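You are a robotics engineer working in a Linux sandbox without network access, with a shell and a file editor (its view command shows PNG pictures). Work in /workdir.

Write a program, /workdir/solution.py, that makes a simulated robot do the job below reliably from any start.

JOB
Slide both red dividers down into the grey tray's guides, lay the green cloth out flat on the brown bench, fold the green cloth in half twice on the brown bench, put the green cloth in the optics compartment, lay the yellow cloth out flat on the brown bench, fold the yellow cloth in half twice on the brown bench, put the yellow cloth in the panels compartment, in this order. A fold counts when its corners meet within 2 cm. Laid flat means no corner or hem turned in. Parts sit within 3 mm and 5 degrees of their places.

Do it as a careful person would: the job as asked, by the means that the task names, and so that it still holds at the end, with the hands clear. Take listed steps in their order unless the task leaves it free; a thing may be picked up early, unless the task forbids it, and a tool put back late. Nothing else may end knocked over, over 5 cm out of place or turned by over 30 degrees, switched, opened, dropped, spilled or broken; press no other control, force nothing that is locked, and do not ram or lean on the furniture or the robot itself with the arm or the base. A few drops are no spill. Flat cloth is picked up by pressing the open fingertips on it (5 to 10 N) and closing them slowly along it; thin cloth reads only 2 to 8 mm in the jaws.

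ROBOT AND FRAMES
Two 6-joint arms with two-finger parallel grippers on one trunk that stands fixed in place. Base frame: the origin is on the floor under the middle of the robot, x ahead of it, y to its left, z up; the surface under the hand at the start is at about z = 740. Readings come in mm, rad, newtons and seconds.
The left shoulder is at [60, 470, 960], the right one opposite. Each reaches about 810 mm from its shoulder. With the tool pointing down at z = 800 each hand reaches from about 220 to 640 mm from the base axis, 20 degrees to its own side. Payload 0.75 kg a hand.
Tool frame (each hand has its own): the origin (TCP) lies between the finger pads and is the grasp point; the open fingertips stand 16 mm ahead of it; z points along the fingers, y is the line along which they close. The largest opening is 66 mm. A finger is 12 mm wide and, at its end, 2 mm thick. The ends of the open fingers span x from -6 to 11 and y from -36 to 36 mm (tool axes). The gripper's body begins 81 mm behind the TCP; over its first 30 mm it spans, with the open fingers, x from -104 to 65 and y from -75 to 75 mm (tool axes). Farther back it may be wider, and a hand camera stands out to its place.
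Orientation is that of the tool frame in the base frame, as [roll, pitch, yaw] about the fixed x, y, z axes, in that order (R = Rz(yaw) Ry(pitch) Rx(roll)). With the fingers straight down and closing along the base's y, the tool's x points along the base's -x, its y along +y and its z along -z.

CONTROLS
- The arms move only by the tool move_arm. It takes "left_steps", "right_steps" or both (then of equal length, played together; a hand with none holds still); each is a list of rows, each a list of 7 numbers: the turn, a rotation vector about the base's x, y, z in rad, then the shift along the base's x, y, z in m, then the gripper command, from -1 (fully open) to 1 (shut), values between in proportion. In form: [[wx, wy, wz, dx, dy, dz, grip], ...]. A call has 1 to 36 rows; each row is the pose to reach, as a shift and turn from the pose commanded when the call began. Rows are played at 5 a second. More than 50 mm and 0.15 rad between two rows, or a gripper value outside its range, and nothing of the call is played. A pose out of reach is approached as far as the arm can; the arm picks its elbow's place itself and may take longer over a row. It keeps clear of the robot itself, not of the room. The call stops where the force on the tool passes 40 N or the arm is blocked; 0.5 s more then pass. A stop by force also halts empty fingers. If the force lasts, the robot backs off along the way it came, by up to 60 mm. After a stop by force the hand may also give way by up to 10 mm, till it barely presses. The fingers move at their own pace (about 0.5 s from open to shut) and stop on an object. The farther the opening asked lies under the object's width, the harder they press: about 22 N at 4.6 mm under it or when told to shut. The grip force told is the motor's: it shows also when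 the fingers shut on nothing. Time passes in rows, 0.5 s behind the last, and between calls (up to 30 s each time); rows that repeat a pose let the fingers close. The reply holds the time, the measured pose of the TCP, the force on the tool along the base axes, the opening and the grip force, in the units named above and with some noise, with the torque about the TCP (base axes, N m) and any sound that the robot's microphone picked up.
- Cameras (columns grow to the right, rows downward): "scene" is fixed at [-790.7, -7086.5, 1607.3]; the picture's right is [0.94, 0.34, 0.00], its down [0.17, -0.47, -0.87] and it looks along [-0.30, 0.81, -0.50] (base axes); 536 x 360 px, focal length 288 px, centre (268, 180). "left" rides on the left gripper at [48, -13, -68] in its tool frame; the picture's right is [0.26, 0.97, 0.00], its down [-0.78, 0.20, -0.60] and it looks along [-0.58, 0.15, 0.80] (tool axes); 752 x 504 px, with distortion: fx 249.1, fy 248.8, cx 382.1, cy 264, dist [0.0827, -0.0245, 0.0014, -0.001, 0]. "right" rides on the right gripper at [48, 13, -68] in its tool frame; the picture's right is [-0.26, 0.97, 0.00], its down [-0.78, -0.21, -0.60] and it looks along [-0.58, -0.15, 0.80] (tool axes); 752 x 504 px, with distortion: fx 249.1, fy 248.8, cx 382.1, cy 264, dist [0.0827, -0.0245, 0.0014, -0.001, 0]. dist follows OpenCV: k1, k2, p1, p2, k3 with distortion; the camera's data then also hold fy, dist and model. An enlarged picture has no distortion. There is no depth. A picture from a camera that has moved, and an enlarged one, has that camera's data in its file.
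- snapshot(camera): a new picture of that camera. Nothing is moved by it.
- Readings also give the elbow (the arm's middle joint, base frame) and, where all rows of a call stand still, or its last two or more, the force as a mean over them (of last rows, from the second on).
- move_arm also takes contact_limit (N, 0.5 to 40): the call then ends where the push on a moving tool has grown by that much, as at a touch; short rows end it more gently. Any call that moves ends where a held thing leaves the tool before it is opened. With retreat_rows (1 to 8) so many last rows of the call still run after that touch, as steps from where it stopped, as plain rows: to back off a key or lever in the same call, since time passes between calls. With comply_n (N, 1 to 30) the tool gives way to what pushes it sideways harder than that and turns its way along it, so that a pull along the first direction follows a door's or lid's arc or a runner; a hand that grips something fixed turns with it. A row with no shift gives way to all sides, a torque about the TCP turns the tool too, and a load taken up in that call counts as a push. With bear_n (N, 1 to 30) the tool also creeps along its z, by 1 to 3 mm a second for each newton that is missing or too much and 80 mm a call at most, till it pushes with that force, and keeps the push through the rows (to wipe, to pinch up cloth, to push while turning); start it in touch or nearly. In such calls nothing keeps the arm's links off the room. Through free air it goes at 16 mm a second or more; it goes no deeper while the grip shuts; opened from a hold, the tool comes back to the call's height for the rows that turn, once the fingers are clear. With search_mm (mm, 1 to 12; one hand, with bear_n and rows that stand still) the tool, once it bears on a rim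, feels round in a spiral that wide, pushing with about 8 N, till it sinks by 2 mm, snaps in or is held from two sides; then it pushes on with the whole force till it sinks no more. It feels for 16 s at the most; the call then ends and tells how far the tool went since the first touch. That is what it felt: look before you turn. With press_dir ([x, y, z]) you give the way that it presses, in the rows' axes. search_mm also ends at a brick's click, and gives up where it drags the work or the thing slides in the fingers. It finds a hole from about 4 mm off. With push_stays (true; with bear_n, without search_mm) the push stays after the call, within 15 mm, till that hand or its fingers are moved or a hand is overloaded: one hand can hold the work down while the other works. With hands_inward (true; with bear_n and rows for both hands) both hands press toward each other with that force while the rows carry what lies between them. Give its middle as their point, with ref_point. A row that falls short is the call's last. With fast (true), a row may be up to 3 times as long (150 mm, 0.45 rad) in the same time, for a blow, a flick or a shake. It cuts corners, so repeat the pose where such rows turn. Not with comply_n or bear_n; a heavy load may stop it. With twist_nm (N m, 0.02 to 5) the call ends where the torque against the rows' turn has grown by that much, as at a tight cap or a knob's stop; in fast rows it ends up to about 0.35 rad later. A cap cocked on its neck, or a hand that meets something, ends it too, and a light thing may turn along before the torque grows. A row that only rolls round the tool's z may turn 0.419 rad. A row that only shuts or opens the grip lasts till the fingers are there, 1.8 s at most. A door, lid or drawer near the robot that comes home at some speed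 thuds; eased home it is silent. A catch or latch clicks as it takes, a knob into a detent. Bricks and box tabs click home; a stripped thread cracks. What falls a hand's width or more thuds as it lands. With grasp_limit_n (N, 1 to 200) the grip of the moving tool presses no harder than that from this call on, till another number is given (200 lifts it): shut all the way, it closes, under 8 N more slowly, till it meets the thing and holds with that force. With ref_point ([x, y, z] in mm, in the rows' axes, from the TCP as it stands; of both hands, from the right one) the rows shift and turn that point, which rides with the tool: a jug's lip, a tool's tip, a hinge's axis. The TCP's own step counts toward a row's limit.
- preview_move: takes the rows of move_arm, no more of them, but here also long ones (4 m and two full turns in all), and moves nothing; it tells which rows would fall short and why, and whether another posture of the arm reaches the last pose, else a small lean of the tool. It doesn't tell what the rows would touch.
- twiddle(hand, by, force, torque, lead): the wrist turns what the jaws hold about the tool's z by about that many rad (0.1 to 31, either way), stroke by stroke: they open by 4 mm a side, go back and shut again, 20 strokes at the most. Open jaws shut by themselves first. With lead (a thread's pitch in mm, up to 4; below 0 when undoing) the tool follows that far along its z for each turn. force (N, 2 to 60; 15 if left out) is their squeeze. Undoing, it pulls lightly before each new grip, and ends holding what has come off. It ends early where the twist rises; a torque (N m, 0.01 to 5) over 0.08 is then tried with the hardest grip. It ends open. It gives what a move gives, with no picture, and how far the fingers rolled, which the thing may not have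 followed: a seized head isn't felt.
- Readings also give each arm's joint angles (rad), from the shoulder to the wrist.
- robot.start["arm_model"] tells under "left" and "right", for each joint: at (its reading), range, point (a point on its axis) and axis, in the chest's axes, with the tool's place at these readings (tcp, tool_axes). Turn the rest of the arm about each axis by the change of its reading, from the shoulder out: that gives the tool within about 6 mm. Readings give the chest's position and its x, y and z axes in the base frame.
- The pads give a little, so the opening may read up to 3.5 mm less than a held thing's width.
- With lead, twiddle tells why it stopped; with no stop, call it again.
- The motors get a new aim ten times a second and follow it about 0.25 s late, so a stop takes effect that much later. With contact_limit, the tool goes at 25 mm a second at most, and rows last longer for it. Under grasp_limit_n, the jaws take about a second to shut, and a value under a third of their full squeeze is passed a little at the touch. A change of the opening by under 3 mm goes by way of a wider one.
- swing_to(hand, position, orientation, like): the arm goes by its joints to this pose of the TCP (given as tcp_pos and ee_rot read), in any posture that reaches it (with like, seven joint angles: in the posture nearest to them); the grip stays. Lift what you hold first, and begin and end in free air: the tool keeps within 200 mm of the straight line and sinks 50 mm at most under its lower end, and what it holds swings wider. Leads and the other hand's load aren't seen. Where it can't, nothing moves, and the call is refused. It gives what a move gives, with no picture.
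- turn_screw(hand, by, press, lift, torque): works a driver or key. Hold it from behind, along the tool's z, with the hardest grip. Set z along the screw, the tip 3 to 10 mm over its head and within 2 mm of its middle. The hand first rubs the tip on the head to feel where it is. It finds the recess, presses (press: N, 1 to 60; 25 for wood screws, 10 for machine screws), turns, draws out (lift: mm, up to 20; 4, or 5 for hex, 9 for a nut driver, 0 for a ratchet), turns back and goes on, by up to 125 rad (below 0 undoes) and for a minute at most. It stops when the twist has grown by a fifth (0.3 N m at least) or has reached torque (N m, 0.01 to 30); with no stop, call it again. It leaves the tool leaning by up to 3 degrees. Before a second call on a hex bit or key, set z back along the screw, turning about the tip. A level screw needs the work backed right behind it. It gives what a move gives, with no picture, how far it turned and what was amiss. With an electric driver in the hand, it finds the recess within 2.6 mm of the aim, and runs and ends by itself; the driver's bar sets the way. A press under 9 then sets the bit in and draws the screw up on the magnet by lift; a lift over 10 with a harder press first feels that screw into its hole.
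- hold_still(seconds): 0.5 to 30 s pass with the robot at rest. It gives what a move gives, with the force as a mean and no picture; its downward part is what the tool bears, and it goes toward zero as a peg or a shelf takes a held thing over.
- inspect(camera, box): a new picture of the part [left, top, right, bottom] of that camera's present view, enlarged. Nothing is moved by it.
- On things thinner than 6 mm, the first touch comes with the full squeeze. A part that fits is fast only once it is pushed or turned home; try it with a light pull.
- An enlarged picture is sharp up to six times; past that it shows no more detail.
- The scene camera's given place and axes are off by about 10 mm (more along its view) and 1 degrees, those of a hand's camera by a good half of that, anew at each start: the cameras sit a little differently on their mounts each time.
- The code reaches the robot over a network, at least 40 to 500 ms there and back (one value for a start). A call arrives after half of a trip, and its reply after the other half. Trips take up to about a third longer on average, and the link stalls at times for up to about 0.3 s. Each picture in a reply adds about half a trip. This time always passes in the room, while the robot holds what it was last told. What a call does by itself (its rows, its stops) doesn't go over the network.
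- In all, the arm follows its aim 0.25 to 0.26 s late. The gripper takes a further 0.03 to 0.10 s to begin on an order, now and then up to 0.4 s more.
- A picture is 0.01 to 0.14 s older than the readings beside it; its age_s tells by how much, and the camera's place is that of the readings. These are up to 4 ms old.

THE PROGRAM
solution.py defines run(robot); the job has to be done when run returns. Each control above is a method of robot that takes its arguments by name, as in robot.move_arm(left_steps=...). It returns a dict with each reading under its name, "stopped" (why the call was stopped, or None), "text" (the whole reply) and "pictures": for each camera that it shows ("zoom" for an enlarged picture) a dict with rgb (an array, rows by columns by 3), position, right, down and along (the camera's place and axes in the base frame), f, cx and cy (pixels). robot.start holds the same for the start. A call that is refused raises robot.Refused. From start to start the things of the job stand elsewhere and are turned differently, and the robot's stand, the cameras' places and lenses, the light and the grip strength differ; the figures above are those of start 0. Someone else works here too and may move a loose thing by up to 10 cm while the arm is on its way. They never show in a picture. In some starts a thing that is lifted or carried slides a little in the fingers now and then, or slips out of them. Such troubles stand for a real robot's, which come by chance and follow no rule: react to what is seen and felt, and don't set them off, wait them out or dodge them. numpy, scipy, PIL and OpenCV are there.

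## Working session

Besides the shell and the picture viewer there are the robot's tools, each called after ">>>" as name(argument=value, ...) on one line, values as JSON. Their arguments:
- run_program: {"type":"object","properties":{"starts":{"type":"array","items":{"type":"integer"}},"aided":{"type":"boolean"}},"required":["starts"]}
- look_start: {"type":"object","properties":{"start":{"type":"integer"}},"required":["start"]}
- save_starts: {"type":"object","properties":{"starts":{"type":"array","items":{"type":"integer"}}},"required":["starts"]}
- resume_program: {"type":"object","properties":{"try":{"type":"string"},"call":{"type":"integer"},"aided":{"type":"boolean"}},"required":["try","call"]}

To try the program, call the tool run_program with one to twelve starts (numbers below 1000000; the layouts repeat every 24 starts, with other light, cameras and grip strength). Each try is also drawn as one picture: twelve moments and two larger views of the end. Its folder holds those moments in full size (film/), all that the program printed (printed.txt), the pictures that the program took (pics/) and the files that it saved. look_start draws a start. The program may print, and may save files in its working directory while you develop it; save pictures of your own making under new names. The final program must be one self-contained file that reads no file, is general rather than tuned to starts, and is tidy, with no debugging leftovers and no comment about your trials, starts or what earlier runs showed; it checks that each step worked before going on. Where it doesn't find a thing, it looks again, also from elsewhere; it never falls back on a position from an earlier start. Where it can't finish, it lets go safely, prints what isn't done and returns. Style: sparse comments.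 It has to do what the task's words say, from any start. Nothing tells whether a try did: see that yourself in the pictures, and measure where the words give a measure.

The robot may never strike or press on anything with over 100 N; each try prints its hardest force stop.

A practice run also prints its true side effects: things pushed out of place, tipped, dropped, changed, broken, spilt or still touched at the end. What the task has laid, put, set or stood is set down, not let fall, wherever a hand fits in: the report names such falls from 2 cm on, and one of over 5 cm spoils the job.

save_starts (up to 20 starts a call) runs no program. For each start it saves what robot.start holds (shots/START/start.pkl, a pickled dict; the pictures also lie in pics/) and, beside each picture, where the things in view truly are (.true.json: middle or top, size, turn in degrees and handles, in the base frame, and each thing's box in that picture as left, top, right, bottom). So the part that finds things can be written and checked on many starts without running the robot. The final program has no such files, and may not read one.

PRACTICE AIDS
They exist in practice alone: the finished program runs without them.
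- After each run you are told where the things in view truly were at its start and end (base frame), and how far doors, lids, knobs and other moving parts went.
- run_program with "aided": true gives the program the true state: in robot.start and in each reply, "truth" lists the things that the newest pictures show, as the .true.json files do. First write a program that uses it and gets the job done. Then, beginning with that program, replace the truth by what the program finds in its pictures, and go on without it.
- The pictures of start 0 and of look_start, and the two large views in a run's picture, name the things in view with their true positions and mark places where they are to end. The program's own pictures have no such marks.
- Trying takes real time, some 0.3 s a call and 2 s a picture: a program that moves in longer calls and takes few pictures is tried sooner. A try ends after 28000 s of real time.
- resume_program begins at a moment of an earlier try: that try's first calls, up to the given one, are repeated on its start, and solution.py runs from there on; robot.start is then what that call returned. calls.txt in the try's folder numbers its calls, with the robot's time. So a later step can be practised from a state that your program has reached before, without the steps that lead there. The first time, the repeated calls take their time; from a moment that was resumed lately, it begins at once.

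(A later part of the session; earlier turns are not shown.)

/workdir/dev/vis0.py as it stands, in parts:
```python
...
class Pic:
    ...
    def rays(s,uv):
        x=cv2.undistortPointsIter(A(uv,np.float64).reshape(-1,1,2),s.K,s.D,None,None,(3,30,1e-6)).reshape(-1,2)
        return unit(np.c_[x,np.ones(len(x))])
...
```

>>> run_program(starts=[0,2,11,13,16,22], aided=true)

```text
start 0: the program ran to its end; ended at 72 s after 51 calls; force stops 0; side effects: none; picture: runs/008_start0/film.png
truly, at the start (base frame, mm): divider middle [439.0, 32.0, 762.0], turned -54.0 degrees; divider middle [332.0, -16.0, 762.0], turned 86.0 degrees; green cloth middle [424.0, 390.0, 760.0], its own corners [[414.0, 370.0, 741.0], [377.0, 331.0, 744.0], [416.0, 279.0, 756.0], [491.0, 452.0, 741.0]], 30% lying open; brown bench top [635.0, 50.0, 740.0], turned -90.0 degrees; yellow cloth middle [626.0, 289.0, 758.0], its own corners [[574.0, 374.0, 743.0], [599.0, 297.0, 741.0], [616.0, 204.0, 741.0], [611.0, 346.0, 760.0]], 22% lying open; panels compartment top [639.0, -260.0, 744.0], turned -90.0 degrees; cloth tray middle [527.0, -260.0, 757.0], turned -90.0 degrees
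truly, at the end (base frame, mm): divider middle [439.0, 32.0, 762.0], turned -54.0 degrees; divider middle [332.0, -16.0, 762.0], turned 86.0 degrees; green cloth middle [424.0, 390.0, 760.0], its own corners [[414.0, 370.0, 741.0], [377.0, 331.0, 744.0], [416.0, 279.0, 756.0], [491.0, 452.0, 741.0]], 30% lying open; brown bench top [635.0, 50.0, 740.0], turned -90.0 degrees; optics compartment top [415.0, -260.0, 744.0], turned -90.0 degrees; yellow cloth middle [626.0, 289.0, 758.0], its own corners [[574.0, 374.0, 743.0], [599.0, 297.0, 741.0], [616.0, 204.0, 741.0], [611.0, 346.0, 760.0]], 22% lying open; panels compartment top [639.0, -260.0, 744.0], turned -90.0 degrees; cloth tray middle [527.0, -260.0, 757.0], turned -90.0 degrees

start 2: the program ran to its end; ended at 80 s after 51 calls; force stops 0; side effects: none; picture: runs/008_start2/film.png
truly, at the start (base frame, mm): divider middle [332.0, 27.0, 762.0], turned -128.0 degrees; divider middle [565.0, 40.0, 762.0], turned 172.0 degrees; green cloth middle [329.0, 439.0, 757.0], its own corners [[324.0, 431.0, 740.0], [302.0, 369.0, 769.0], [338.0, 326.0, 742.0], [394.0, 522.0, 742.0]], 29% lying open; brown bench top [585.0, 100.0, 740.0], turned -90.0 degrees; optics compartment top [365.0, -210.0, 744.0], turned -90.0 degrees; yellow cloth middle [524.0, 314.0, 759.0], its own corners [[449.0, 371.0, 745.0], [516.0, 328.0, 740.0], [550.0, 214.0, 741.0], [478.0, 325.0, 759.0]], 24% lying open; panels compartment top [589.0, -210.0, 744.0], turned -90.0 degrees
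truly, at the end (base frame, mm): divider middle [332.0, 27.0, 762.0], turned -128.0 degrees; divider middle [565.0, 40.0, 762.0], turned 172.0 degrees; green cloth middle [329.0, 439.0, 757.0], its own corners [[324.0, 431.0, 740.0], [302.0, 369.0, 769.0], [338.0, 326.0, 742.0], [394.0, 522.0, 742.0]], 29% lying open; brown bench top [585.0, 100.0, 740.0], turned -90.0 degrees; optics compartment top [365.0, -210.0, 744.0], turned -90.0 degrees; yellow cloth middle [524.0, 314.0, 759.0], its own corners [[449.0, 371.0, 745.0], [516.0, 328.0, 740.0], [550.0, 214.0, 741.0], [478.0, 325.0, 759.0]], 24% lying open; panels compartment top [589.0, -210.0, 744.0], turned -90.0 degrees; cloth tray middle [477.0, -210.0, 757.0], turned -90.0 degrees

start 11: the program ran to its end; ended at 72 s after 51 calls; force stops 0; side effects: none; picture: runs/008_start11/film.png
truly, at the start (base frame, mm): divider middle [369.0, -267.0, 762.0], turned -118.0 degrees; divider middle [606.0, -326.0, 762.0], turned 129.0 degrees; green cloth middle [351.0, 70.0, 761.0], its own corners [[354.0, 56.0, 740.0], [320.0, -6.0, 748.0], [335.0, 46.0, 783.0], [411.0, 144.0, 741.0]], 28% lying open; brown bench top [585.0, -200.0, 740.0], turned -90.0 degrees; optics compartment top [365.0, -510.0, 744.0], turned -90.0 degrees; yellow cloth middle [540.0, 29.0, 761.0], its own corners [[493.0, 124.0, 741.0], [527.0, 43.0, 741.0], [550.0, -64.0, 741.0], [548.0, -40.0, 782.0]], 19% lying open; panels compartment top [589.0, -510.0, 744.0], turned -90.0 degrees; cloth tray middle [477.0, -510.0, 757.0], turned -90.0 degrees
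truly, at the end (base frame, mm): divider middle [369.0, -267.0, 762.0], turned -118.0 degrees; divider middle [606.0, -326.0, 762.0], turned 129.0 degrees; green cloth middle [351.0, 70.0, 761.0], its own corners [[354.0, 56.0, 740.0], [320.0, -6.0, 748.0], [335.0, 46.0, 783.0], [411.0, 144.0, 741.0]], 28% lying open; brown bench top [585.0, -200.0, 740.0], turned -90.0 degrees; optics compartment top [365.0, -510.0, 744.0], turned -90.0 degrees; yellow cloth middle [540.0, 29.0, 761.0], its own corners [[493.0, 124.0, 741.0], [527.0, 43.0, 741.0], [550.0, -64.0, 741.0], [548.0, -40.0, 782.0]], 19% lying open; panels compartment top [589.0, -510.0, 744.0], turned -90.0 degrees; cloth tray middle [477.0, -510.0, 757.0], turned -90.0 degrees

start 13: the program ran to its end; ended at 80 s after 51 calls; force stops 0; side effects: none; picture: runs/008_start13/film.png
truly, at the start (base frame, mm): divider middle [390.0, -28.0, 762.0], turned -103.0 degrees; divider middle [582.0, 58.0, 762.0], turned 81.0 degrees; green cloth middle [356.0, 279.0, 758.0], its own corners [[377.0, 273.0, 740.0], [302.0, 215.0, 759.0], [350.0, 174.0, 748.0], [419.0, 347.0, 741.0]], 28% lying open; brown bench top [585.0, 0.0, 740.0], turned -90.0 degrees; optics compartment top [365.0, -310.0, 744.0], turned -90.0 degrees; yellow cloth middle [592.0, 218.0, 761.0], its own corners [[523.0, 301.0, 741.0], [553.0, 221.0, 741.0], [555.0, 143.0, 742.0], [694.0, 165.0, 744.0]], 26% lying open; panels compartment top [589.0, -310.0, 744.0], turned -90.0 degrees; cloth tray middle [477.0, -310.0, 757.0], turned -90.0 degrees
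truly, at the end (base frame, mm): divider middle [390.0, -28.0, 762.0], turned -103.0 degrees; divider middle [582.0, 58.0, 762.0], turned 81.0 degrees; green cloth middle [356.0, 279.0, 758.0], its own corners [[377.0, 273.0, 740.0], [302.0, 215.0, 759.0], [350.0, 174.0, 748.0], [419.0, 347.0, 741.0]], 28% lying open; brown bench top [585.0, 0.0, 740.0], turned -90.0 degrees; optics compartment top [365.0, -310.0, 744.0], turned -90.0 degrees; yellow cloth middle [592.0, 218.0, 761.0], its own corners [[523.0, 301.0, 741.0], [553.0, 221.0, 741.0], [555.0, 143.0, 742.0], [694.0, 165.0, 744.0]], 26% lying open; panels compartment top [589.0, -310.0, 744.0], turned -90.0 degrees; cloth tray middle [477.0, -310.0, 757.0], turned -90.0 degrees

start 16: the program ran to its end; ended at 89 s after 51 calls; force stops 0; side effects: none; picture: runs/008_start16/film.png
truly, at the start (base frame, mm): divider middle [413.0, -40.0, 762.0], turned 82.0 degrees; divider middle [647.0, 96.0, 762.0], turned 143.0 degrees; green cloth middle [377.0, 423.0, 758.0], its own corners [[397.0, 409.0, 741.0], [362.0, 348.0, 743.0], [385.0, 439.0, 793.0], [414.0, 539.0, 742.0]], 27% lying open; brown bench top [635.0, 50.0, 740.0], turned -90.0 degrees; optics compartment top [415.0, -260.0, 744.0], turned -90.0 degrees; yellow cloth middle [596.0, 260.0, 755.0], its own corners [[640.0, 383.0, 741.0], [594.0, 282.0, 741.0], [565.0, 177.0, 741.0], [554.0, 314.0, 758.0]], 32% lying open; panels compartment top [639.0, -260.0, 744.0], turned -90.0 degrees; cloth tray middle [527.0, -260.0, 757.0], turned -90.0 degrees
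truly, at the end (base frame, mm): divider middle [413.0, -40.0, 762.0], turned 82.0 degrees; divider middle [647.0, 96.0, 762.0], turned 143.0 degrees; green cloth middle [377.0, 423.0, 758.0], its own corners [[397.0, 409.0, 741.0], [362.0, 348.0, 743.0], [385.0, 439.0, 793.0], [414.0, 539.0, 742.0]], 27% lying open; brown bench top [635.0, 50.0, 740.0], turned -90.0 degrees; optics compartment top [415.0, -260.0, 744.0], turned -90.0 degrees; yellow cloth middle [596.0, 260.0, 755.0], its own corners [[640.0, 383.0, 741.0], [594.0, 282.0, 741.0], [565.0, 177.0, 741.0], [554.0, 314.0, 758.0]], 32% lying open; panels compartment top [639.0, -260.0, 744.0], turned -90.0 degrees; cloth tray middle [527.0, -260.0, 757.0], turned -90.0 degrees

start 22: the program ran to its end; ended at 72 s after 51 calls; force stops 0; side effects: none; picture: runs/008_start22/film.png
truly, at the start (base frame, mm): divider middle [522.0, -41.0, 762.0], turned 173.0 degrees; divider middle [458.0, 75.0, 762.0], turned 49.0 degrees; green cloth middle [332.0, 355.0, 754.0], its own corners [[364.0, 330.0, 741.0], [304.0, 290.0, 762.0], [331.0, 238.0, 756.0], [384.0, 413.0, 741.0]], 31% lying open; yellow cloth middle [559.0, 337.0, 762.0], its own corners [[507.0, 436.0, 741.0], [517.0, 353.0, 741.0], [558.0, 237.0, 741.0], [606.0, 256.0, 764.0]], 21% lying open; panels compartment top [589.0, -210.0, 744.0], turned -90.0 degrees
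truly, at the end (base frame, mm): divider middle [522.0, -41.0, 762.0], turned 173.0 degrees; divider middle [458.0, 75.0, 762.0], turned 49.0 degrees; green cloth middle [332.0, 355.0, 754.0], its own corners [[364.0, 330.0, 741.0], [304.0, 290.0, 762.0], [331.0, 238.0, 756.0], [384.0, 413.0, 741.0]], 31% lying open; brown bench top [585.0, 100.0, 740.0], turned -90.0 degrees; optics compartment top [365.0, -210.0, 744.0], turned -90.0 degrees; yellow cloth middle [559.0, 337.0, 762.0], its own corners [[507.0, 436.0, 741.0], [517.0, 353.0, 741.0], [558.0, 237.0, 741.0], [606.0, 256.0, 764.0]], 21% lying open; panels compartment top [589.0, -210.0, 744.0], turned -90.0 degrees; cloth tray middle [477.0, -210.0, 757.0], turned -90.0 degrees
```

```bash
cd /workdir; for d in runs/008*; do echo == $d; grep -v STOP $d/out.txt | sed 's/np.float64//g; s/array//g; s/np.int64//g' | cut -c1-230; done
```

```text
== runs/008_start0
[30s c27 r34] mount left ((201), ([ 4.9 , -2.98,  3.82,  0.01,  0.  ,  0.  ]))
[30s c27 r34] mount right ((203), ([-4.01, -0.16, -2.47, -0.  ,  0.01,  0.  ]))
[30s c27 r39] scene [632.66  49.83 725.  ] [600.01 349.28  15.  ] -1.57 [ 525.61 -260.47  757.  ] 0.0 px 0.08 0.87
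[30s c27 r39] [([439.0, 32.0, 762.0], -54.0), ([332.0, -16.0, 762.0], 86.0)]
[30s c27 r39] [([635.0, 50.0, 740.0], -90.0)]
[30s c27 r39] [([527.0, -260.0, 757.0], -90.0)]
[30s c27 r42] dividers [(([330.73, -16.  , 763.79]), (86.2), (1.0)), (([436.15,  31.55, 762.09]), (125.4), (1.0))] [203, 203, 460, 460]
[30s c27 r42] time 2.75
[30s c27 r42] left [-0.23 -0.23 -0.3   0.37  3.37 -3.3  -0.07  0.02  0.01 -0.04] [ 7.01 -0.78  1.39] [0.34 0.69]
[30s c27 r42] right [ 1.28 -0.27 -0.53 -3.55 -1.31  6.06 -0.04  0.03  0.06 -0.15] [-7.    0.79  1.31] [-0.32  0.78]
[38s c29 r45] miss [-4.03  1.58  6.52]
[44s c31 r49] miss [-0.86  1.47  1.28]
[47s c33 r52] miss [0.07 0.01 0.71]
[53s c39 r56] touch right ((405.614285936961), (-410.46704855306746)) [ 1.61 -1.51  1.9 ] [-4.47 -0.79 -1.6 ] [-1.88 -0.4   1.31] [ 0.8 -1.2  1. ]
[60s c44 r60] touch right ((705.614285936961), (-410.46704855306746)) [-3.47  6.68 -5.18] [-0.95 -1.49 -3.38] [ 2.66 -1.22  4.23] [-1.8 -0.4  3.4]
[70s c50 r65] touch left (470, (569.832170740048)) [-0.18 -2.21  1.78] [ 1.56  2.   -0.03] [3.04 2.67 1.85] [ 1.9 -0.4  0.9]
== runs/008_start11
[30s c27 r33] mount left ((201), ([ 5.38, -2.16,  6.98, -0.  ,  0.  ,  0.  ]))
[30s c27 r33] mount right ((201), ([ 4.45,  3.08,  3.34, -0.  , -0.  , -0.  ]))
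[30s c27 r36] scene [ 586.19 -198.14  725.  ] [600.6  349.48  15.  ] -1.57 [ 480.07 -508.95  757.  ] 0.01 px 0.08 0.87
[30s c27 r36] [([369.0, -267.0, 762.0], -118.0), ([606.0, -326.0, 762.0], 129.0)]
[30s c27 r36] [([585.0, -200.0, 740.0], -90.0)]
[30s c27 r36] [([477.0, -510.0, 757.0], -90.0)]
[30s c27 r38] dividers [(([ 371.01, -265.64,  762.6 ]), (62.0), (1.0)), (([ 608.7 , -324.38,  761.77]), (129.1), (1.0))] [466, 466, 613, 613]
[30s c27 r38] time 2.41
[30s c27 r38] left [-0.65  0.19 -0.25  1.22  1.31  0.33 -0.05  0.18 -0.02 -0.16] [2.71 1.02 0.77] [-0.28  0.1 ]
[30s c27 r38] right [-0.07  0.11 -0.21  1.06 -1.23  2.38  0.   -0.12 -0.03 -0.02] [-2.7  -1.03 -0.66] [ 0.04 -0.12]
[38s c29 r42] miss [-2.37  0.88  8.39]
[43s c31 r45] miss [-1.14  5.18  0.65]
[47s c33 r47] miss [ 0.55 -2.12  1.38]
[53s c39 r52] touch right ((360.07251977896493), (-658.9472335188179)) [ 2.69 -0.61 -0.01] [-4.19  1.61 -2.68] [ 1.88 -2.71  0.44] [0.4 1.2 3.6]
[60s c44 r56] touch right ((660.072519778965), (-658.9472335188179)) [-4.37 -2.4  -8.18] [ 1.51 -0.56 -1.11] [ 5.03 -0.34  8.84] [1.1 0.3 1.1]
[70s c50 r61] touch left (470, (321.86034586430765)) [-0.49  1.91  3.14] [ 0.52 -0.4   0.86] [ 1.58 -0.7   0.47] [-1.   0.   0.5]
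== runs/008_start13
[34s c27 r35] mount left ((196), ([  2.85,  -2.19, -14.93,   0.  ,   0.  ,   0.  ]))
[34s c27 r35] mount right ((198), ([ 7.93,  0.68, -1.96, -0.  , -0.  , -0.  ]))
[34s c27 r41] scene [582.06   7.57 725.  ] [600.37 349.35  15.  ] -1.56 [ 477.51 -304.79  757.  ] 0.01 px 0.07 0.92
[34s c27 r41] [([390.0, -28.0, 762.0], -103.0), ([582.0, 58.0, 762.0], 81.0)]
[34s c27 r41] [([585.0, 0.0, 740.0], -90.0)]
[34s c27 r41] [([477.0, -310.0, 757.0], -90.0)]
[34s c27 r45] dividers [(([579.02,  65.63, 761.55]), (81.5), (1.0)), (([388.13, -24.39, 761.68]), (77.9), (1.0)), (([602.19, 103.88, 740.68]), (79.8), (-0.27))] [305, 305, 221, 221, 91, 142]
[34s c27 r45] time 3.5
[34s c27 r45] left [-0.3  -0.22  0.48 -1.09  1.19 -2.05  0.   -0.29  0.02  0.02] [-1.99  1.18  0.15] [0.14 0.12]
[34s c27 r45] right [-0.73 -0.08  0.48  3.86 -0.39 -3.22  0.02 -0.16 -0.12 -0.03] [ 2.03 -1.2   1.04] [ 0.28 -0.01]
[42s c29 r48] miss [-3.01  1.92 10.33]
[48s c31 r52] miss [ 0.73  3.19 -1.26]
[52s c33 r55] miss [-1.97 -0.04  2.24]
[59s c39 r59] touch right ((357.51095401810227), (-454.7877697381498)) [ 2.11 -1.43 -1.5 ] [-1.26  0.19  0.64] [ 2.   -0.55  0.11] [0.7 0.3 6.3]
[67s c44 r63] touch right ((657.5109540181022), (-454.7877697381498)) [-3.66  4.92 -3.58] [ 2.42 -1.41  0.68] [ 1.42 -3.5   2.05] [-0.2 -0.9  0.7]
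[77s c50 r69] touch left (470, (527.5729272218092)) [-0.32 -2.33  3.77] [-2.95  0.08 -0.89] [-2.09  1.21  0.22] [-2.2 -0.3  4.4]
== runs/008_start16
[39s c27 r38] mount left ((201), ([ 0.06, -2.74, -2.87, -0.01,  0.01,  0.01]))
[39s c27 r38] mount right ((205), ([-0.25, -7.26,  4.07, -0.01, -0.01,  0.01]))
[39s c27 r44] scene [638.29  54.82 725.  ] [600.44 349.24  15.  ] 1.58 [ 533.24 -256.62  757.  ] 0.01 px 0.09 0.77
[39s c27 r44] [([413.0, -40.0, 762.0], 82.0), ([647.0, 96.0, 762.0], 143.0)]
[39s c27 r44] [([635.0, 50.0, 740.0], -90.0)]
[39s c27 r44] [([527.0, -260.0, 757.0], -90.0)]
[39s c27 r46] dividers [(([652.01, 102.5 , 760.95]), (144.2), (1.0)), (([419.  , -35.58, 760.32]), (82.1), (1.0))] [505, 505, 173, 172, 195, 195, 34, 32, 6, 8]
[39s c27 r46] time 1.84
[39s c27 r46] left [-0.86  0.08  0.32  1.02  0.13 -0.68 -0.04 -0.17  0.03  0.01] [ 2.44  1.14 -0.13] [ 0.02 -0.02]
[39s c27 r46] right [-0.33  0.06 -0.04  2.26 -2.96 -1.26 -0.03 -0.15  0.1  -0.06] [-2.47 -1.13  0.01] [0.04 0.12]
[48s c29 r49] miss [-4.31  3.1   9.29]
[54s c31 r53] miss [ 0.72  0.46 -0.65]
[58s c33 r56] miss [-0.67  0.49  0.85]
[65s c39 r61] touch right ((413.23841669098874), (-406.6242319785145)) [ 1.21 -0.98  1.87] [-1.51 -1.07 -1.07] [-2.6  -1.12  0.17] [ 2.3 -0.7  1.7]
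[74s c44 r66] touch right ((713.2384166909887), (-406.6242319785145)) [-2.82  6.72 -2.61] [ 0.45 -0.12 -2.63] [2.27 0.12 3.82] [0.3 0.6 2.9]
[86s c50 r71] touch left (470, (574.8178933206924)) [-1.13 -0.77  2.91] [-0.07 -0.18  0.26] [-0.16 -0.13  1.08] [-2.4 -1.4  3. ]
== runs/008_start2
[34s c27 r36] mount left ((200), ([ 3.34, -1.83, -3.47, -0.  ,  0.  ,  0.02]))
[34s c27 r37] mount right ((200), ([ 3.39,  0.23, -3.42,  0.01,  0.  ,  0.  ]))
[34s c27 r44] scene [595.63  98.9  725.  ] [599.88 349.27  15.  ] 1.57 [ 487.43 -211.    757.  ] -0.0 px 0.08 0.94
[34s c27 r44] [([332.0, 27.0, 762.0], -128.0), ([565.0, 40.0, 762.0], 172.0)]
[34s c27 r44] [([585.0, 100.0, 740.0], -90.0)]
[34s c27 r44] []
[34s c27 r45] dividers [(([342.7 ,  25.94, 762.25]), (52.3), (1.0)), (([576.79,  39.91, 761.54]), (172.1), (1.0))] [438, 438, 295, 295]
[34s c27 r45] time 1.04
[34s c27 r45] left [-0.    0.13 -0.51  0.02 -1.61  2.85  0.02 -0.15 -0.04 -0.17] [ 2.24 -1.66 -0.39] [0.04 0.23]
[34s c27 r45] right [ 0.48 -0.31 -0.22 -1.99 -3.31 -1.03 -0.02 -0.08  0.16 -0.11] [-2.21  1.65 -0.69] [-0.22  0.5 ]
[42s c29 r49] miss [-4.35  1.76  7.49]
[48s c31 r52] miss [ 0.1  -0.36  1.1 ]
[52s c33 r55] miss [0.34 0.48 0.48]
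[58s c39 r59] touch right ((367.43330179884725), (-360.99706749526143)) [ 1.45 -1.23  1.04] [-0.14 -0.58 -1.8 ] [-1.55 -0.47 -0.07] [-0.2 -2.1  2.9]
[66s c44 r63] touch right ((667.4333017988472), (-360.99706749526143)) [-2.13  4.   -1.88] [-1.04 -0.74 -3.44] [-0.86 -0.71  2.59] [-2.2 -0.5  3.9]
[77s c50 r69] touch left (470, (618.9031710637812)) [-1.28 -0.24  3.21] [-0.34 -0.18 -1.49] [1.37 0.27 0.27] [-0.3 -0.9  6.1]
== runs/008_start22
[31s c27 r33] mount left ((209), ([-5.69, -2.29,  8.64,  0.  ,  0.01,  0.  ]))
[31s c27 r33] mount right ((209), ([-7.9 , -1.51,  1.54, -0.  , -0.  , -0.01]))
[31s c27 r40] scene [587.67 101.05 725.  ] [599.44 349.21  15.  ] 1.57 [ 479.5 -208.7  757. ] -0.0 px 0.09 0.97
[31s c27 r40] [([522.0, -41.0, 762.0], 173.0), ([458.0, 75.0, 762.0], 49.0)]
[31s c27 r40] []
[31s c27 r40] []
[31s c27 r43] dividers [(([461.56,  75.15, 761.27]), (49.6), (1.0)), (([525.29, -38.88, 760.98]), (172.7), (1.0))] [299, 299, 310, 310, 116, 52]
[31s c27 r43] time 3.29
[31s c27 r43] left [ 1.01  0.65  0.31 -3.09 -2.55  1.51  0.01 -0.12 -0.1  -0.15] [-4.87 -1.91 -0.93] [ 0.32 -0.67]
[31s c27 r43] right [-0.04  0.21 -0.17 -0.11  1.2  -5.05 -0.02 -0.16  0.05 -0.01] [4.88 1.91 0.39] [-0.05  0.09]
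[38s c29 r47] miss [-3.75  1.95  7.3 ]
[44s c31 r50] miss [0.14 0.25 2.77]
[47s c33 r53] miss [-2.07 -0.42  0.46]
[53s c39 r57] touch right ((359.50422879125705), (-358.69839915704006)) [3.35 1.29 0.63] [-4.96 -0.89 -2.64] [ 1.3   2.54 -0.11] [-0.2  1.1  4. ]
[60s c44 r60] touch right ((659.504228791257), (-358.69839915704006)) [-2.15  3.68  0.42] [-0.69 -1.23 -3.66] [ 1.93 -0.87  2.75] [-0.6 -0.5  1.8]
[70s c50 r65] touch left (470, (621.0513469791637)) [-0.03 -2.55  4.9 ] [ 0.27  2.82 -0.21] [ 4.04  3.67 -0.33] [0.6 0.6 1.2]
```

```bash
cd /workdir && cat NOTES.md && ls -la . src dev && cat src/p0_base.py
```

```text
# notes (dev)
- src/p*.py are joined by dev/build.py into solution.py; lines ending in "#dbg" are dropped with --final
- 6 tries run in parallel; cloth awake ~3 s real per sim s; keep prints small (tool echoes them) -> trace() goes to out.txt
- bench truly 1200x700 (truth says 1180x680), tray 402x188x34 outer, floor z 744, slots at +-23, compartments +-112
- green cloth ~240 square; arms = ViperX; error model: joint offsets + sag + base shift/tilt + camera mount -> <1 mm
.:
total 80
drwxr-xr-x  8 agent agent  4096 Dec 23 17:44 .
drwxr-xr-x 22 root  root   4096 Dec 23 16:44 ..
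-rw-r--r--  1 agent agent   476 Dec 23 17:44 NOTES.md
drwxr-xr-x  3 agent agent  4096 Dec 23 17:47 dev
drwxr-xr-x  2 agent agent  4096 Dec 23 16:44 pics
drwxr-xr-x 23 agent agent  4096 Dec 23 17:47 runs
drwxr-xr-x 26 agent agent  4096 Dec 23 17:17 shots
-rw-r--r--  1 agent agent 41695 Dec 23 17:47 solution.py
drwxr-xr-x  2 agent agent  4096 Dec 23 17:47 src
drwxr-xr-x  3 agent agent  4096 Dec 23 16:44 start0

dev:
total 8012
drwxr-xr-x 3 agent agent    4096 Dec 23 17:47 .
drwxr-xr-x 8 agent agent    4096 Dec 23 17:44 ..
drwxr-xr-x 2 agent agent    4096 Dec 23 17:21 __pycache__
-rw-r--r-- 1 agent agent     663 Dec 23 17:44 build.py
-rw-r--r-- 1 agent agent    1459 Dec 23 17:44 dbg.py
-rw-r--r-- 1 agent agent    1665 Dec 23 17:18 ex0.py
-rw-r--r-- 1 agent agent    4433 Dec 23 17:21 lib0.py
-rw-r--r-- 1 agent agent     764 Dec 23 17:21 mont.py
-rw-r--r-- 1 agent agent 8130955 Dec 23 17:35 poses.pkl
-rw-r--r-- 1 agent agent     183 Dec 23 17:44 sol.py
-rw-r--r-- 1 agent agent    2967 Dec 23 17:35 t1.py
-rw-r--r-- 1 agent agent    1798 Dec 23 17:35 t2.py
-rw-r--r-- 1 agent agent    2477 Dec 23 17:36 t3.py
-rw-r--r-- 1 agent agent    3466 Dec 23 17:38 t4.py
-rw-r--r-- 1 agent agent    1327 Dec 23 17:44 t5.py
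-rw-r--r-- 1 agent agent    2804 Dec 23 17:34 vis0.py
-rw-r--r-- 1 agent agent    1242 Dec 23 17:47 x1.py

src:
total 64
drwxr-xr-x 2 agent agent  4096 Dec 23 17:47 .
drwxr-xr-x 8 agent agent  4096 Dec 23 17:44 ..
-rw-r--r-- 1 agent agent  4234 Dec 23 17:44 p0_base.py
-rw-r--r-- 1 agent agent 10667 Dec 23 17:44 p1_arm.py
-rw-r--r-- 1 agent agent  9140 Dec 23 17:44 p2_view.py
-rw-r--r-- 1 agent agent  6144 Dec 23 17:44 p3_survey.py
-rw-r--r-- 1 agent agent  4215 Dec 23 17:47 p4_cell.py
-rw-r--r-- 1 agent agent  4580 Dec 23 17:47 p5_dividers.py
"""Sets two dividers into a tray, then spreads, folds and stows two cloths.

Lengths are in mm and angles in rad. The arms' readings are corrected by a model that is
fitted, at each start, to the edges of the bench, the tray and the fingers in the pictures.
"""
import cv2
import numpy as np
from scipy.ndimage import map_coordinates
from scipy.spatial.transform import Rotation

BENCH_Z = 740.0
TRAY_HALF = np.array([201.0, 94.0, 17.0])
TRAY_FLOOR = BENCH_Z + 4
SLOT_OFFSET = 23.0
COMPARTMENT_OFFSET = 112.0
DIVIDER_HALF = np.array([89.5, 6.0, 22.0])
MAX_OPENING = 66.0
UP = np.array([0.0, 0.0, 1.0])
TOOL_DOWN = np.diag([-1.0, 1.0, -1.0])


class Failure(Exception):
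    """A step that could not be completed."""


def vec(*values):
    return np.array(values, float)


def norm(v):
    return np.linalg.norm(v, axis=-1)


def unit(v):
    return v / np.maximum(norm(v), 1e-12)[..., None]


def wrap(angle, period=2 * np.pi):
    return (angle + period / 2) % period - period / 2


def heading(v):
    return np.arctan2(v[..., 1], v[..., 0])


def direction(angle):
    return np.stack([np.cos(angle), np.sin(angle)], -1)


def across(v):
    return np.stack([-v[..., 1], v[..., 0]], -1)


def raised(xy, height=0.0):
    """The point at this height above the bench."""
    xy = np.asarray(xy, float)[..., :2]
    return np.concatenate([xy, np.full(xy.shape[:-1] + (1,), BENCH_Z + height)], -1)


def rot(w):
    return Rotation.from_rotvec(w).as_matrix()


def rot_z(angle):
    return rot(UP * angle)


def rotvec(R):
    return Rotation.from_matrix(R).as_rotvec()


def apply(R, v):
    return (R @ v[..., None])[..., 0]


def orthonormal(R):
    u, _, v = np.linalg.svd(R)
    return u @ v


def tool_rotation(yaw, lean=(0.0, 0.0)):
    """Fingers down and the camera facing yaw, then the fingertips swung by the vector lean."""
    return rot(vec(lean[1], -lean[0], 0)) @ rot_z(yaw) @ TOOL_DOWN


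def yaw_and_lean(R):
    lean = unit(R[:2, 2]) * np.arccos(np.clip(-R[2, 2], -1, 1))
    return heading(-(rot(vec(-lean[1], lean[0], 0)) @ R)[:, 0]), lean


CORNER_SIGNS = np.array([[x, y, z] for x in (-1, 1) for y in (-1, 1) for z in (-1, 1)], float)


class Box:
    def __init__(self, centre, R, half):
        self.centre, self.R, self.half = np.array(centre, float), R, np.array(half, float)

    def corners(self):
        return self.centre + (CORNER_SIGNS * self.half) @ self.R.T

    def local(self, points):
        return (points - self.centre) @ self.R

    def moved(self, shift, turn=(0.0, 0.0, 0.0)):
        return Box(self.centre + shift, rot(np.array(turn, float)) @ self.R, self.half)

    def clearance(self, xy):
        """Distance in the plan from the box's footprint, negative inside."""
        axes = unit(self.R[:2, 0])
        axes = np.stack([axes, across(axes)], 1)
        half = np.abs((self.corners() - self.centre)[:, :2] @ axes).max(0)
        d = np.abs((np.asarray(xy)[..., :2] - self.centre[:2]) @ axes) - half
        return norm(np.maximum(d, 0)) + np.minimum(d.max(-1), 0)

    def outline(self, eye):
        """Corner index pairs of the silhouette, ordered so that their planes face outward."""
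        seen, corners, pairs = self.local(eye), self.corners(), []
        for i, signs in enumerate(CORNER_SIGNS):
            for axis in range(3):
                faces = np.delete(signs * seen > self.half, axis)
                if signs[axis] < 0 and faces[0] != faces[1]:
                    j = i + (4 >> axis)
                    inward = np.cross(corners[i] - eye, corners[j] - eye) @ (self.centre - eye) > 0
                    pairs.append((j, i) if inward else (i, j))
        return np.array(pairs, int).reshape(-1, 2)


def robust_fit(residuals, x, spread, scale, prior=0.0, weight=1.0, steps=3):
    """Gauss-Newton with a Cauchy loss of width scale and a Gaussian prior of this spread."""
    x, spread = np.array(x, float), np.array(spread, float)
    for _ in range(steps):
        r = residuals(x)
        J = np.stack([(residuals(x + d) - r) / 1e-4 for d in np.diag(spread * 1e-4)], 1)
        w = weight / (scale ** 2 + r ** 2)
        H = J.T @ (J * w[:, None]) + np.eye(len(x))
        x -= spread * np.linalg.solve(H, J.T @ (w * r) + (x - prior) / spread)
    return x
```

```bash
cd /workdir && cat src/p1_arm.py
```

```text
JOINTS = [0, 1, 3, 4, 5, 6]
TIP = vec(3, 0, 16)
# Joint offsets, sag of four joints, shift and tilt of the shoulder, shift and turn of the camera.
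ERROR_SPREAD = np.r_[0.03, 0.03, 0.03, 0.07, 0.05, 0.09, [0.006] * 4, 15, 10, 10, 0.015, 0.015,
                     1.0, 1.0, 1.5, [0.007] * 3]


class Arm:
    """One arm's kinematics. Poses are those of the point between the fingertips' ends."""

    def __init__(self, name, start):
        model, chest = start["arm_model"][name], np.array(start["chest position"])
        self.name = name
        self.side = 1 if name == "left" else -1
        self.at = np.array(model["at"])[JOINTS]
        self.limits = np.array(model["range"])[JOINTS]
        self.axes = unit(np.array(model["axis"])[JOINTS])
        self.points = np.array(model["point"])[JOINTS] + chest
        self.tcp = np.array(model["tcp"]) + chest
        self.shoulder = self.points[1]
        upper = self.points[2] - self.shoulder
        self.links = norm(np.diff([self.shoulder, self.points[2], self.points[4], self.tcp], axis=0))
        self.crank = np.arctan2(norm(upper[:2]), upper[2]) - self.at[1]
        self.errors = np.zeros(len(ERROR_SPREAD))
        self.read(start)
        camera = start["pictures"][name]
        self.told_mount = (self.read_R.T @ (camera["position"] - self.read_p), self.read_R.T @ camera_axes(camera))
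        self.mount = self.told_mount
        self.opening = MAX_OPENING

    def read(self, reply):
        self.q = np.array(reply[self.name + "_joint angles"])[JOINTS]
        self.read_p = np.array(reply[self.name + "_tcp_pos"], float)
        self.read_R = Rotation.from_euler("xyz", reply[self.name + "_ee_rot"]).as_matrix()
        self.width = reply[self.name + "_width"]
        self.force = np.array(reply[self.name + "_wrist_force"], float)

    def posture(self, q):
        """Joint axes, points on them, and the weight's torque about each."""
        R, t, axes, points = np.eye(3), np.zeros(3), [], []
        for axis, point, turn in zip(self.axes, self.points, rot(self.axes * (q - self.at)[:, None])):
            axes.append(R @ axis)
            points.append(R @ point + t)
            t, R = t + R @ (point - turn @ point), R @ turn
        axes, points = np.array(axes), np.array(points)
        masses = (points[[1, 2, 4]] + [points[2], points[4], R @ self.tcp + t]) / 2
        levers = np.array([(masses[first:] - points[j]).sum(0) for j, first in enumerate([0, 0, 1, 1, 2, 2])])
        return axes, points, (np.cross(levers, -UP) * axes).sum(1) / [300, 300, 300, 100, 100, 100]

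    def true_camera(self, posture, p, R, errors):
        """The camera's true pose from its told one; takes stacks of poses as well."""
        axes, points, torque = posture
        offsets = errors[:6] + torque * np.r_[0, errors[6:10], 0]
        p, R = p + R @ errors[15:18], R @ rot(errors[18:21])
        for j in range(5, -1, -1):
            turn = rot(axes[..., j, :] * offsets[..., j, None])
            p, R = points[..., j, :] + apply(turn, p - points[..., j, :]), turn @ R
        tilt = rot(np.r_[errors[13:15], 0])
        return self.shoulder + apply(tilt, p - self.shoulder) + errors[10:13], tilt @ R

    def true_pose(self, q, p, R):
        p, R = self.true_camera(self.posture(q), p + R @ self.told_mount[0], R @ self.told_mount[1], self.errors)
        R = R @ self.mount[1].T
        return p + R @ (TIP - self.mount[0]), R

    @property
    def pose(self):
        return self.true_pose(self.q, self.read_p, self.read_R)

    @property
    def tip(self):
        return self.pose[0]

    def joints(self, tcp, R):
        """Joint angles for a pose as read, and the reach left over."""
        upper, fore, hand = self.links
        w = tcp - hand * R[:, 2] - self.shoulder
        spare = upper + fore - norm(w)
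        d = np.clip(norm(w), 50, upper + fore - 1e-3)
        line, swing = np.arctan2(norm(w[:2]), w[2]), heading(w)
        lift = line - np.arccos((upper ** 2 + d ** 2 - fore ** 2) / (2 * upper * d)) - self.crank
        slope = line + np.arccos((fore ** 2 + d ** 2 - upper ** 2) / (2 * fore * d))
        along = np.r_[np.sin(slope) * direction(swing), np.cos(slope)]
        level = np.r_[across(direction(swing)), 0]
        hinge = unit(np.cross(along, R[:, 2]))
        roll = np.arctan2(np.cross(level, hinge) @ along, level @ hinge)
        spin = np.arctan2(np.cross(hinge, R[:, 1]) @ R[:, 2], hinge @ R[:, 1])
        pitch = np.arccos(np.clip(along @ R[:, 2], -1, 1))
        return vec(swing, lift, slope - lift, roll, pitch, spin) * [-self.side, 1, 1, -self.side, 1, -self.side], spare

    def reading_for(self, tip, R, rounds=2):
        """The pose to read when the fingertips truly are at this one."""
        read_p, read_R = tip - R @ TIP, R
        for _ in range(rounds):
            true_p, true_R = self.true_pose(self.joints(read_p, read_R)[0], read_p, read_R)
            turn = R @ true_R.T
            read_p, read_R = tip + turn @ (read_p - true_p), turn @ read_R
        return read_p, read_R

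    def ease(self, tip, R, exact=False):
        """How well a pose can be taken: below 0 it can't, from 1 on with room to spare."""
        q, spare = self.joints(*(self.reading_for(tip, R, 1) if exact else (tip - R @ TIP, R)))
        room = np.minimum(q - self.limits[:, 0], self.limits[:, 1] - q).min()
        return min((spare - (6 if exact else 14)) / 20, (room - 0.15) / 0.3, (q[4] - 0.25) / 0.3,
                   (1.5 - abs(q[3])) / 0.5)

    def bearing(self, point):
        return heading(point[:2] - self.shoulder[:2])

    def reaching(self, tip, yaw, max_lean=0.65, wanted=0.6, lean=(0.0, 0.0), outward=None):
        """The orientation nearest to the one asked in which the point is reached, or None."""
        outward = direction(self.bearing(tip)) if outward is None else outward
        best, found = 0.0, None
        for extra in sorted(np.arange(-0.3, max_lean + 0.01, 0.05), key=abs):
            total = np.array(lean) + extra * outward
            if norm(total) <= max_lean + 0.01:
                R = tool_rotation(yaw, total)
                ease = self.ease(tip, R)
                if ease >= wanted:
                    return R
                if ease > best:
                    best, found = ease, R
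        return found

    def between(self, start, end, share):
        """Poses on the way, turning so that the wrist doesn't pass its limit."""
        states = []
        for p, R in (start, end):
            yaw, lean = yaw_and_lean(R)
            bearing = self.bearing(p - R[:, 2] * self.links[2])
            states.append(np.r_[p, bearing + wrap(yaw - bearing), lean])
        return [(s[:3], tool_rotation(s[3], s[4:])) for s in states[0] + np.outer(share, states[1] - states[0])]


def camera_axes(picture):
    return orthonormal(np.stack([picture["right"], picture["down"], picture["along"]], 1))


def grip_value(opening):
    return float(np.clip(1 - 2 * opening / MAX_OPENING, -1, 1))


class Motion:
    """Moves the hands, in true coordinates."""

    def __init__(self, robot):
        self.robot = robot
        self.left, self.right = self.arms = [Arm(name, robot.start) for name in ("left", "right")]
        self.stopped = None

    def other(self, arm):
        return self.left if arm is self.right else self.right

    def note(self, reply):
        self.stopped = reply["stopped"]
        for arm in self.arms:
            arm.read(reply)
        trace_reply(self, reply)  #dbg

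    def play(self, tracks, **options):
        """Plays, for each arm, rows of (position, orientation, opening) in its readings' terms."""
        origins = {arm: (arm.read_p, arm.read_R) for arm in tracks}
        for first in range(0, max(map(len, tracks.values())), 36):
            steps = {}
            for arm, track in tracks.items():
                p0, R0 = origins[arm]
                rows = track[first:first + 36]
                steps[arm.name + "_steps"] = [[*map(float, np.r_[rotvec(R @ R0.T), (p - p0) / 1000]), grip_value(w)]
                                              for p, R, w in rows]
                origins[arm], arm.opening = rows[-1][:2], rows[-1][2]
            trace_call(steps, options)  #dbg
            self.note(self.robot.move_arm(**steps, **options))
            if self.stopped:
                break
        return not self.stopped

    def move(self, paths, step=45.0, turn=0.14, rest=0, **options):
        """Takes each arm along its waypoints (tip, R) or (tip, R, opening), all in time."""
        legs = max(map(len, paths.values()))
        last = {arm: (*arm.pose, arm.opening) for arm in paths}
        tracks = {arm: [] for arm in paths}
        for leg in range(legs):
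            goals = {arm: (*path[min(leg, len(path) - 1)], last[arm][2])[:3] for arm, path in paths.items()}
            count = 1
            while True:
                rows, need = {}, 0.0
                share = np.arange(1, count + 1) / count
                for arm, goal in goals.items():
                    poses = [arm.reading_for(*pose) for pose in arm.between(last[arm][:2], goal[:2], share)]
                    rows[arm] = [(*pose, last[arm][2] + s * (goal[2] - last[arm][2])) for pose, s in zip(poses, share)]
                    chain = (tracks[arm][-1:] or [(arm.read_p, arm.read_R)]) + poses
                    for a, b in zip(chain, chain[1:]):
                        need = max(need, norm(b[0] - a[0]) / step, norm(rotvec(b[1] @ a[1].T)) / turn)
                if need <= 1.03:
                    break
                if count > 150:
                    raise Failure(f"no smooth way for the {' and '.join(arm.name for arm in paths)} arm")
                count = max(count + 1, min(int(count * need), 4 * count + 8))
            for arm in paths:
                tracks[arm] += rows[arm]
            last = goals
        return self.play({arm: track + track[-1:] * rest for arm, track in tracks.items()}, **options)

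    def settle(self, goals, within=1.5, angle=0.03, tries=3):
        """Corrects what the soft joints leave of the way to these poses."""
        for _ in range(tries):
            off = {arm: [goal] for arm, goal in goals.items()
                   if norm(goal[0] - arm.tip) > within or norm(rotvec(goal[1] @ arm.pose[1].T)) > angle}
            if not off or not self.move(off):
                break

    def set_opening(self, openings, rows=1, **options):
        return self.play({arm: [(arm.read_p, arm.read_R, w) for w in np.linspace(arm.opening, goal, rows + 1)[1:]]
                          for arm, goal in openings.items()}, **options)

    def wait(self, seconds):
        self.note(self.robot.hold_still(seconds=seconds))
```

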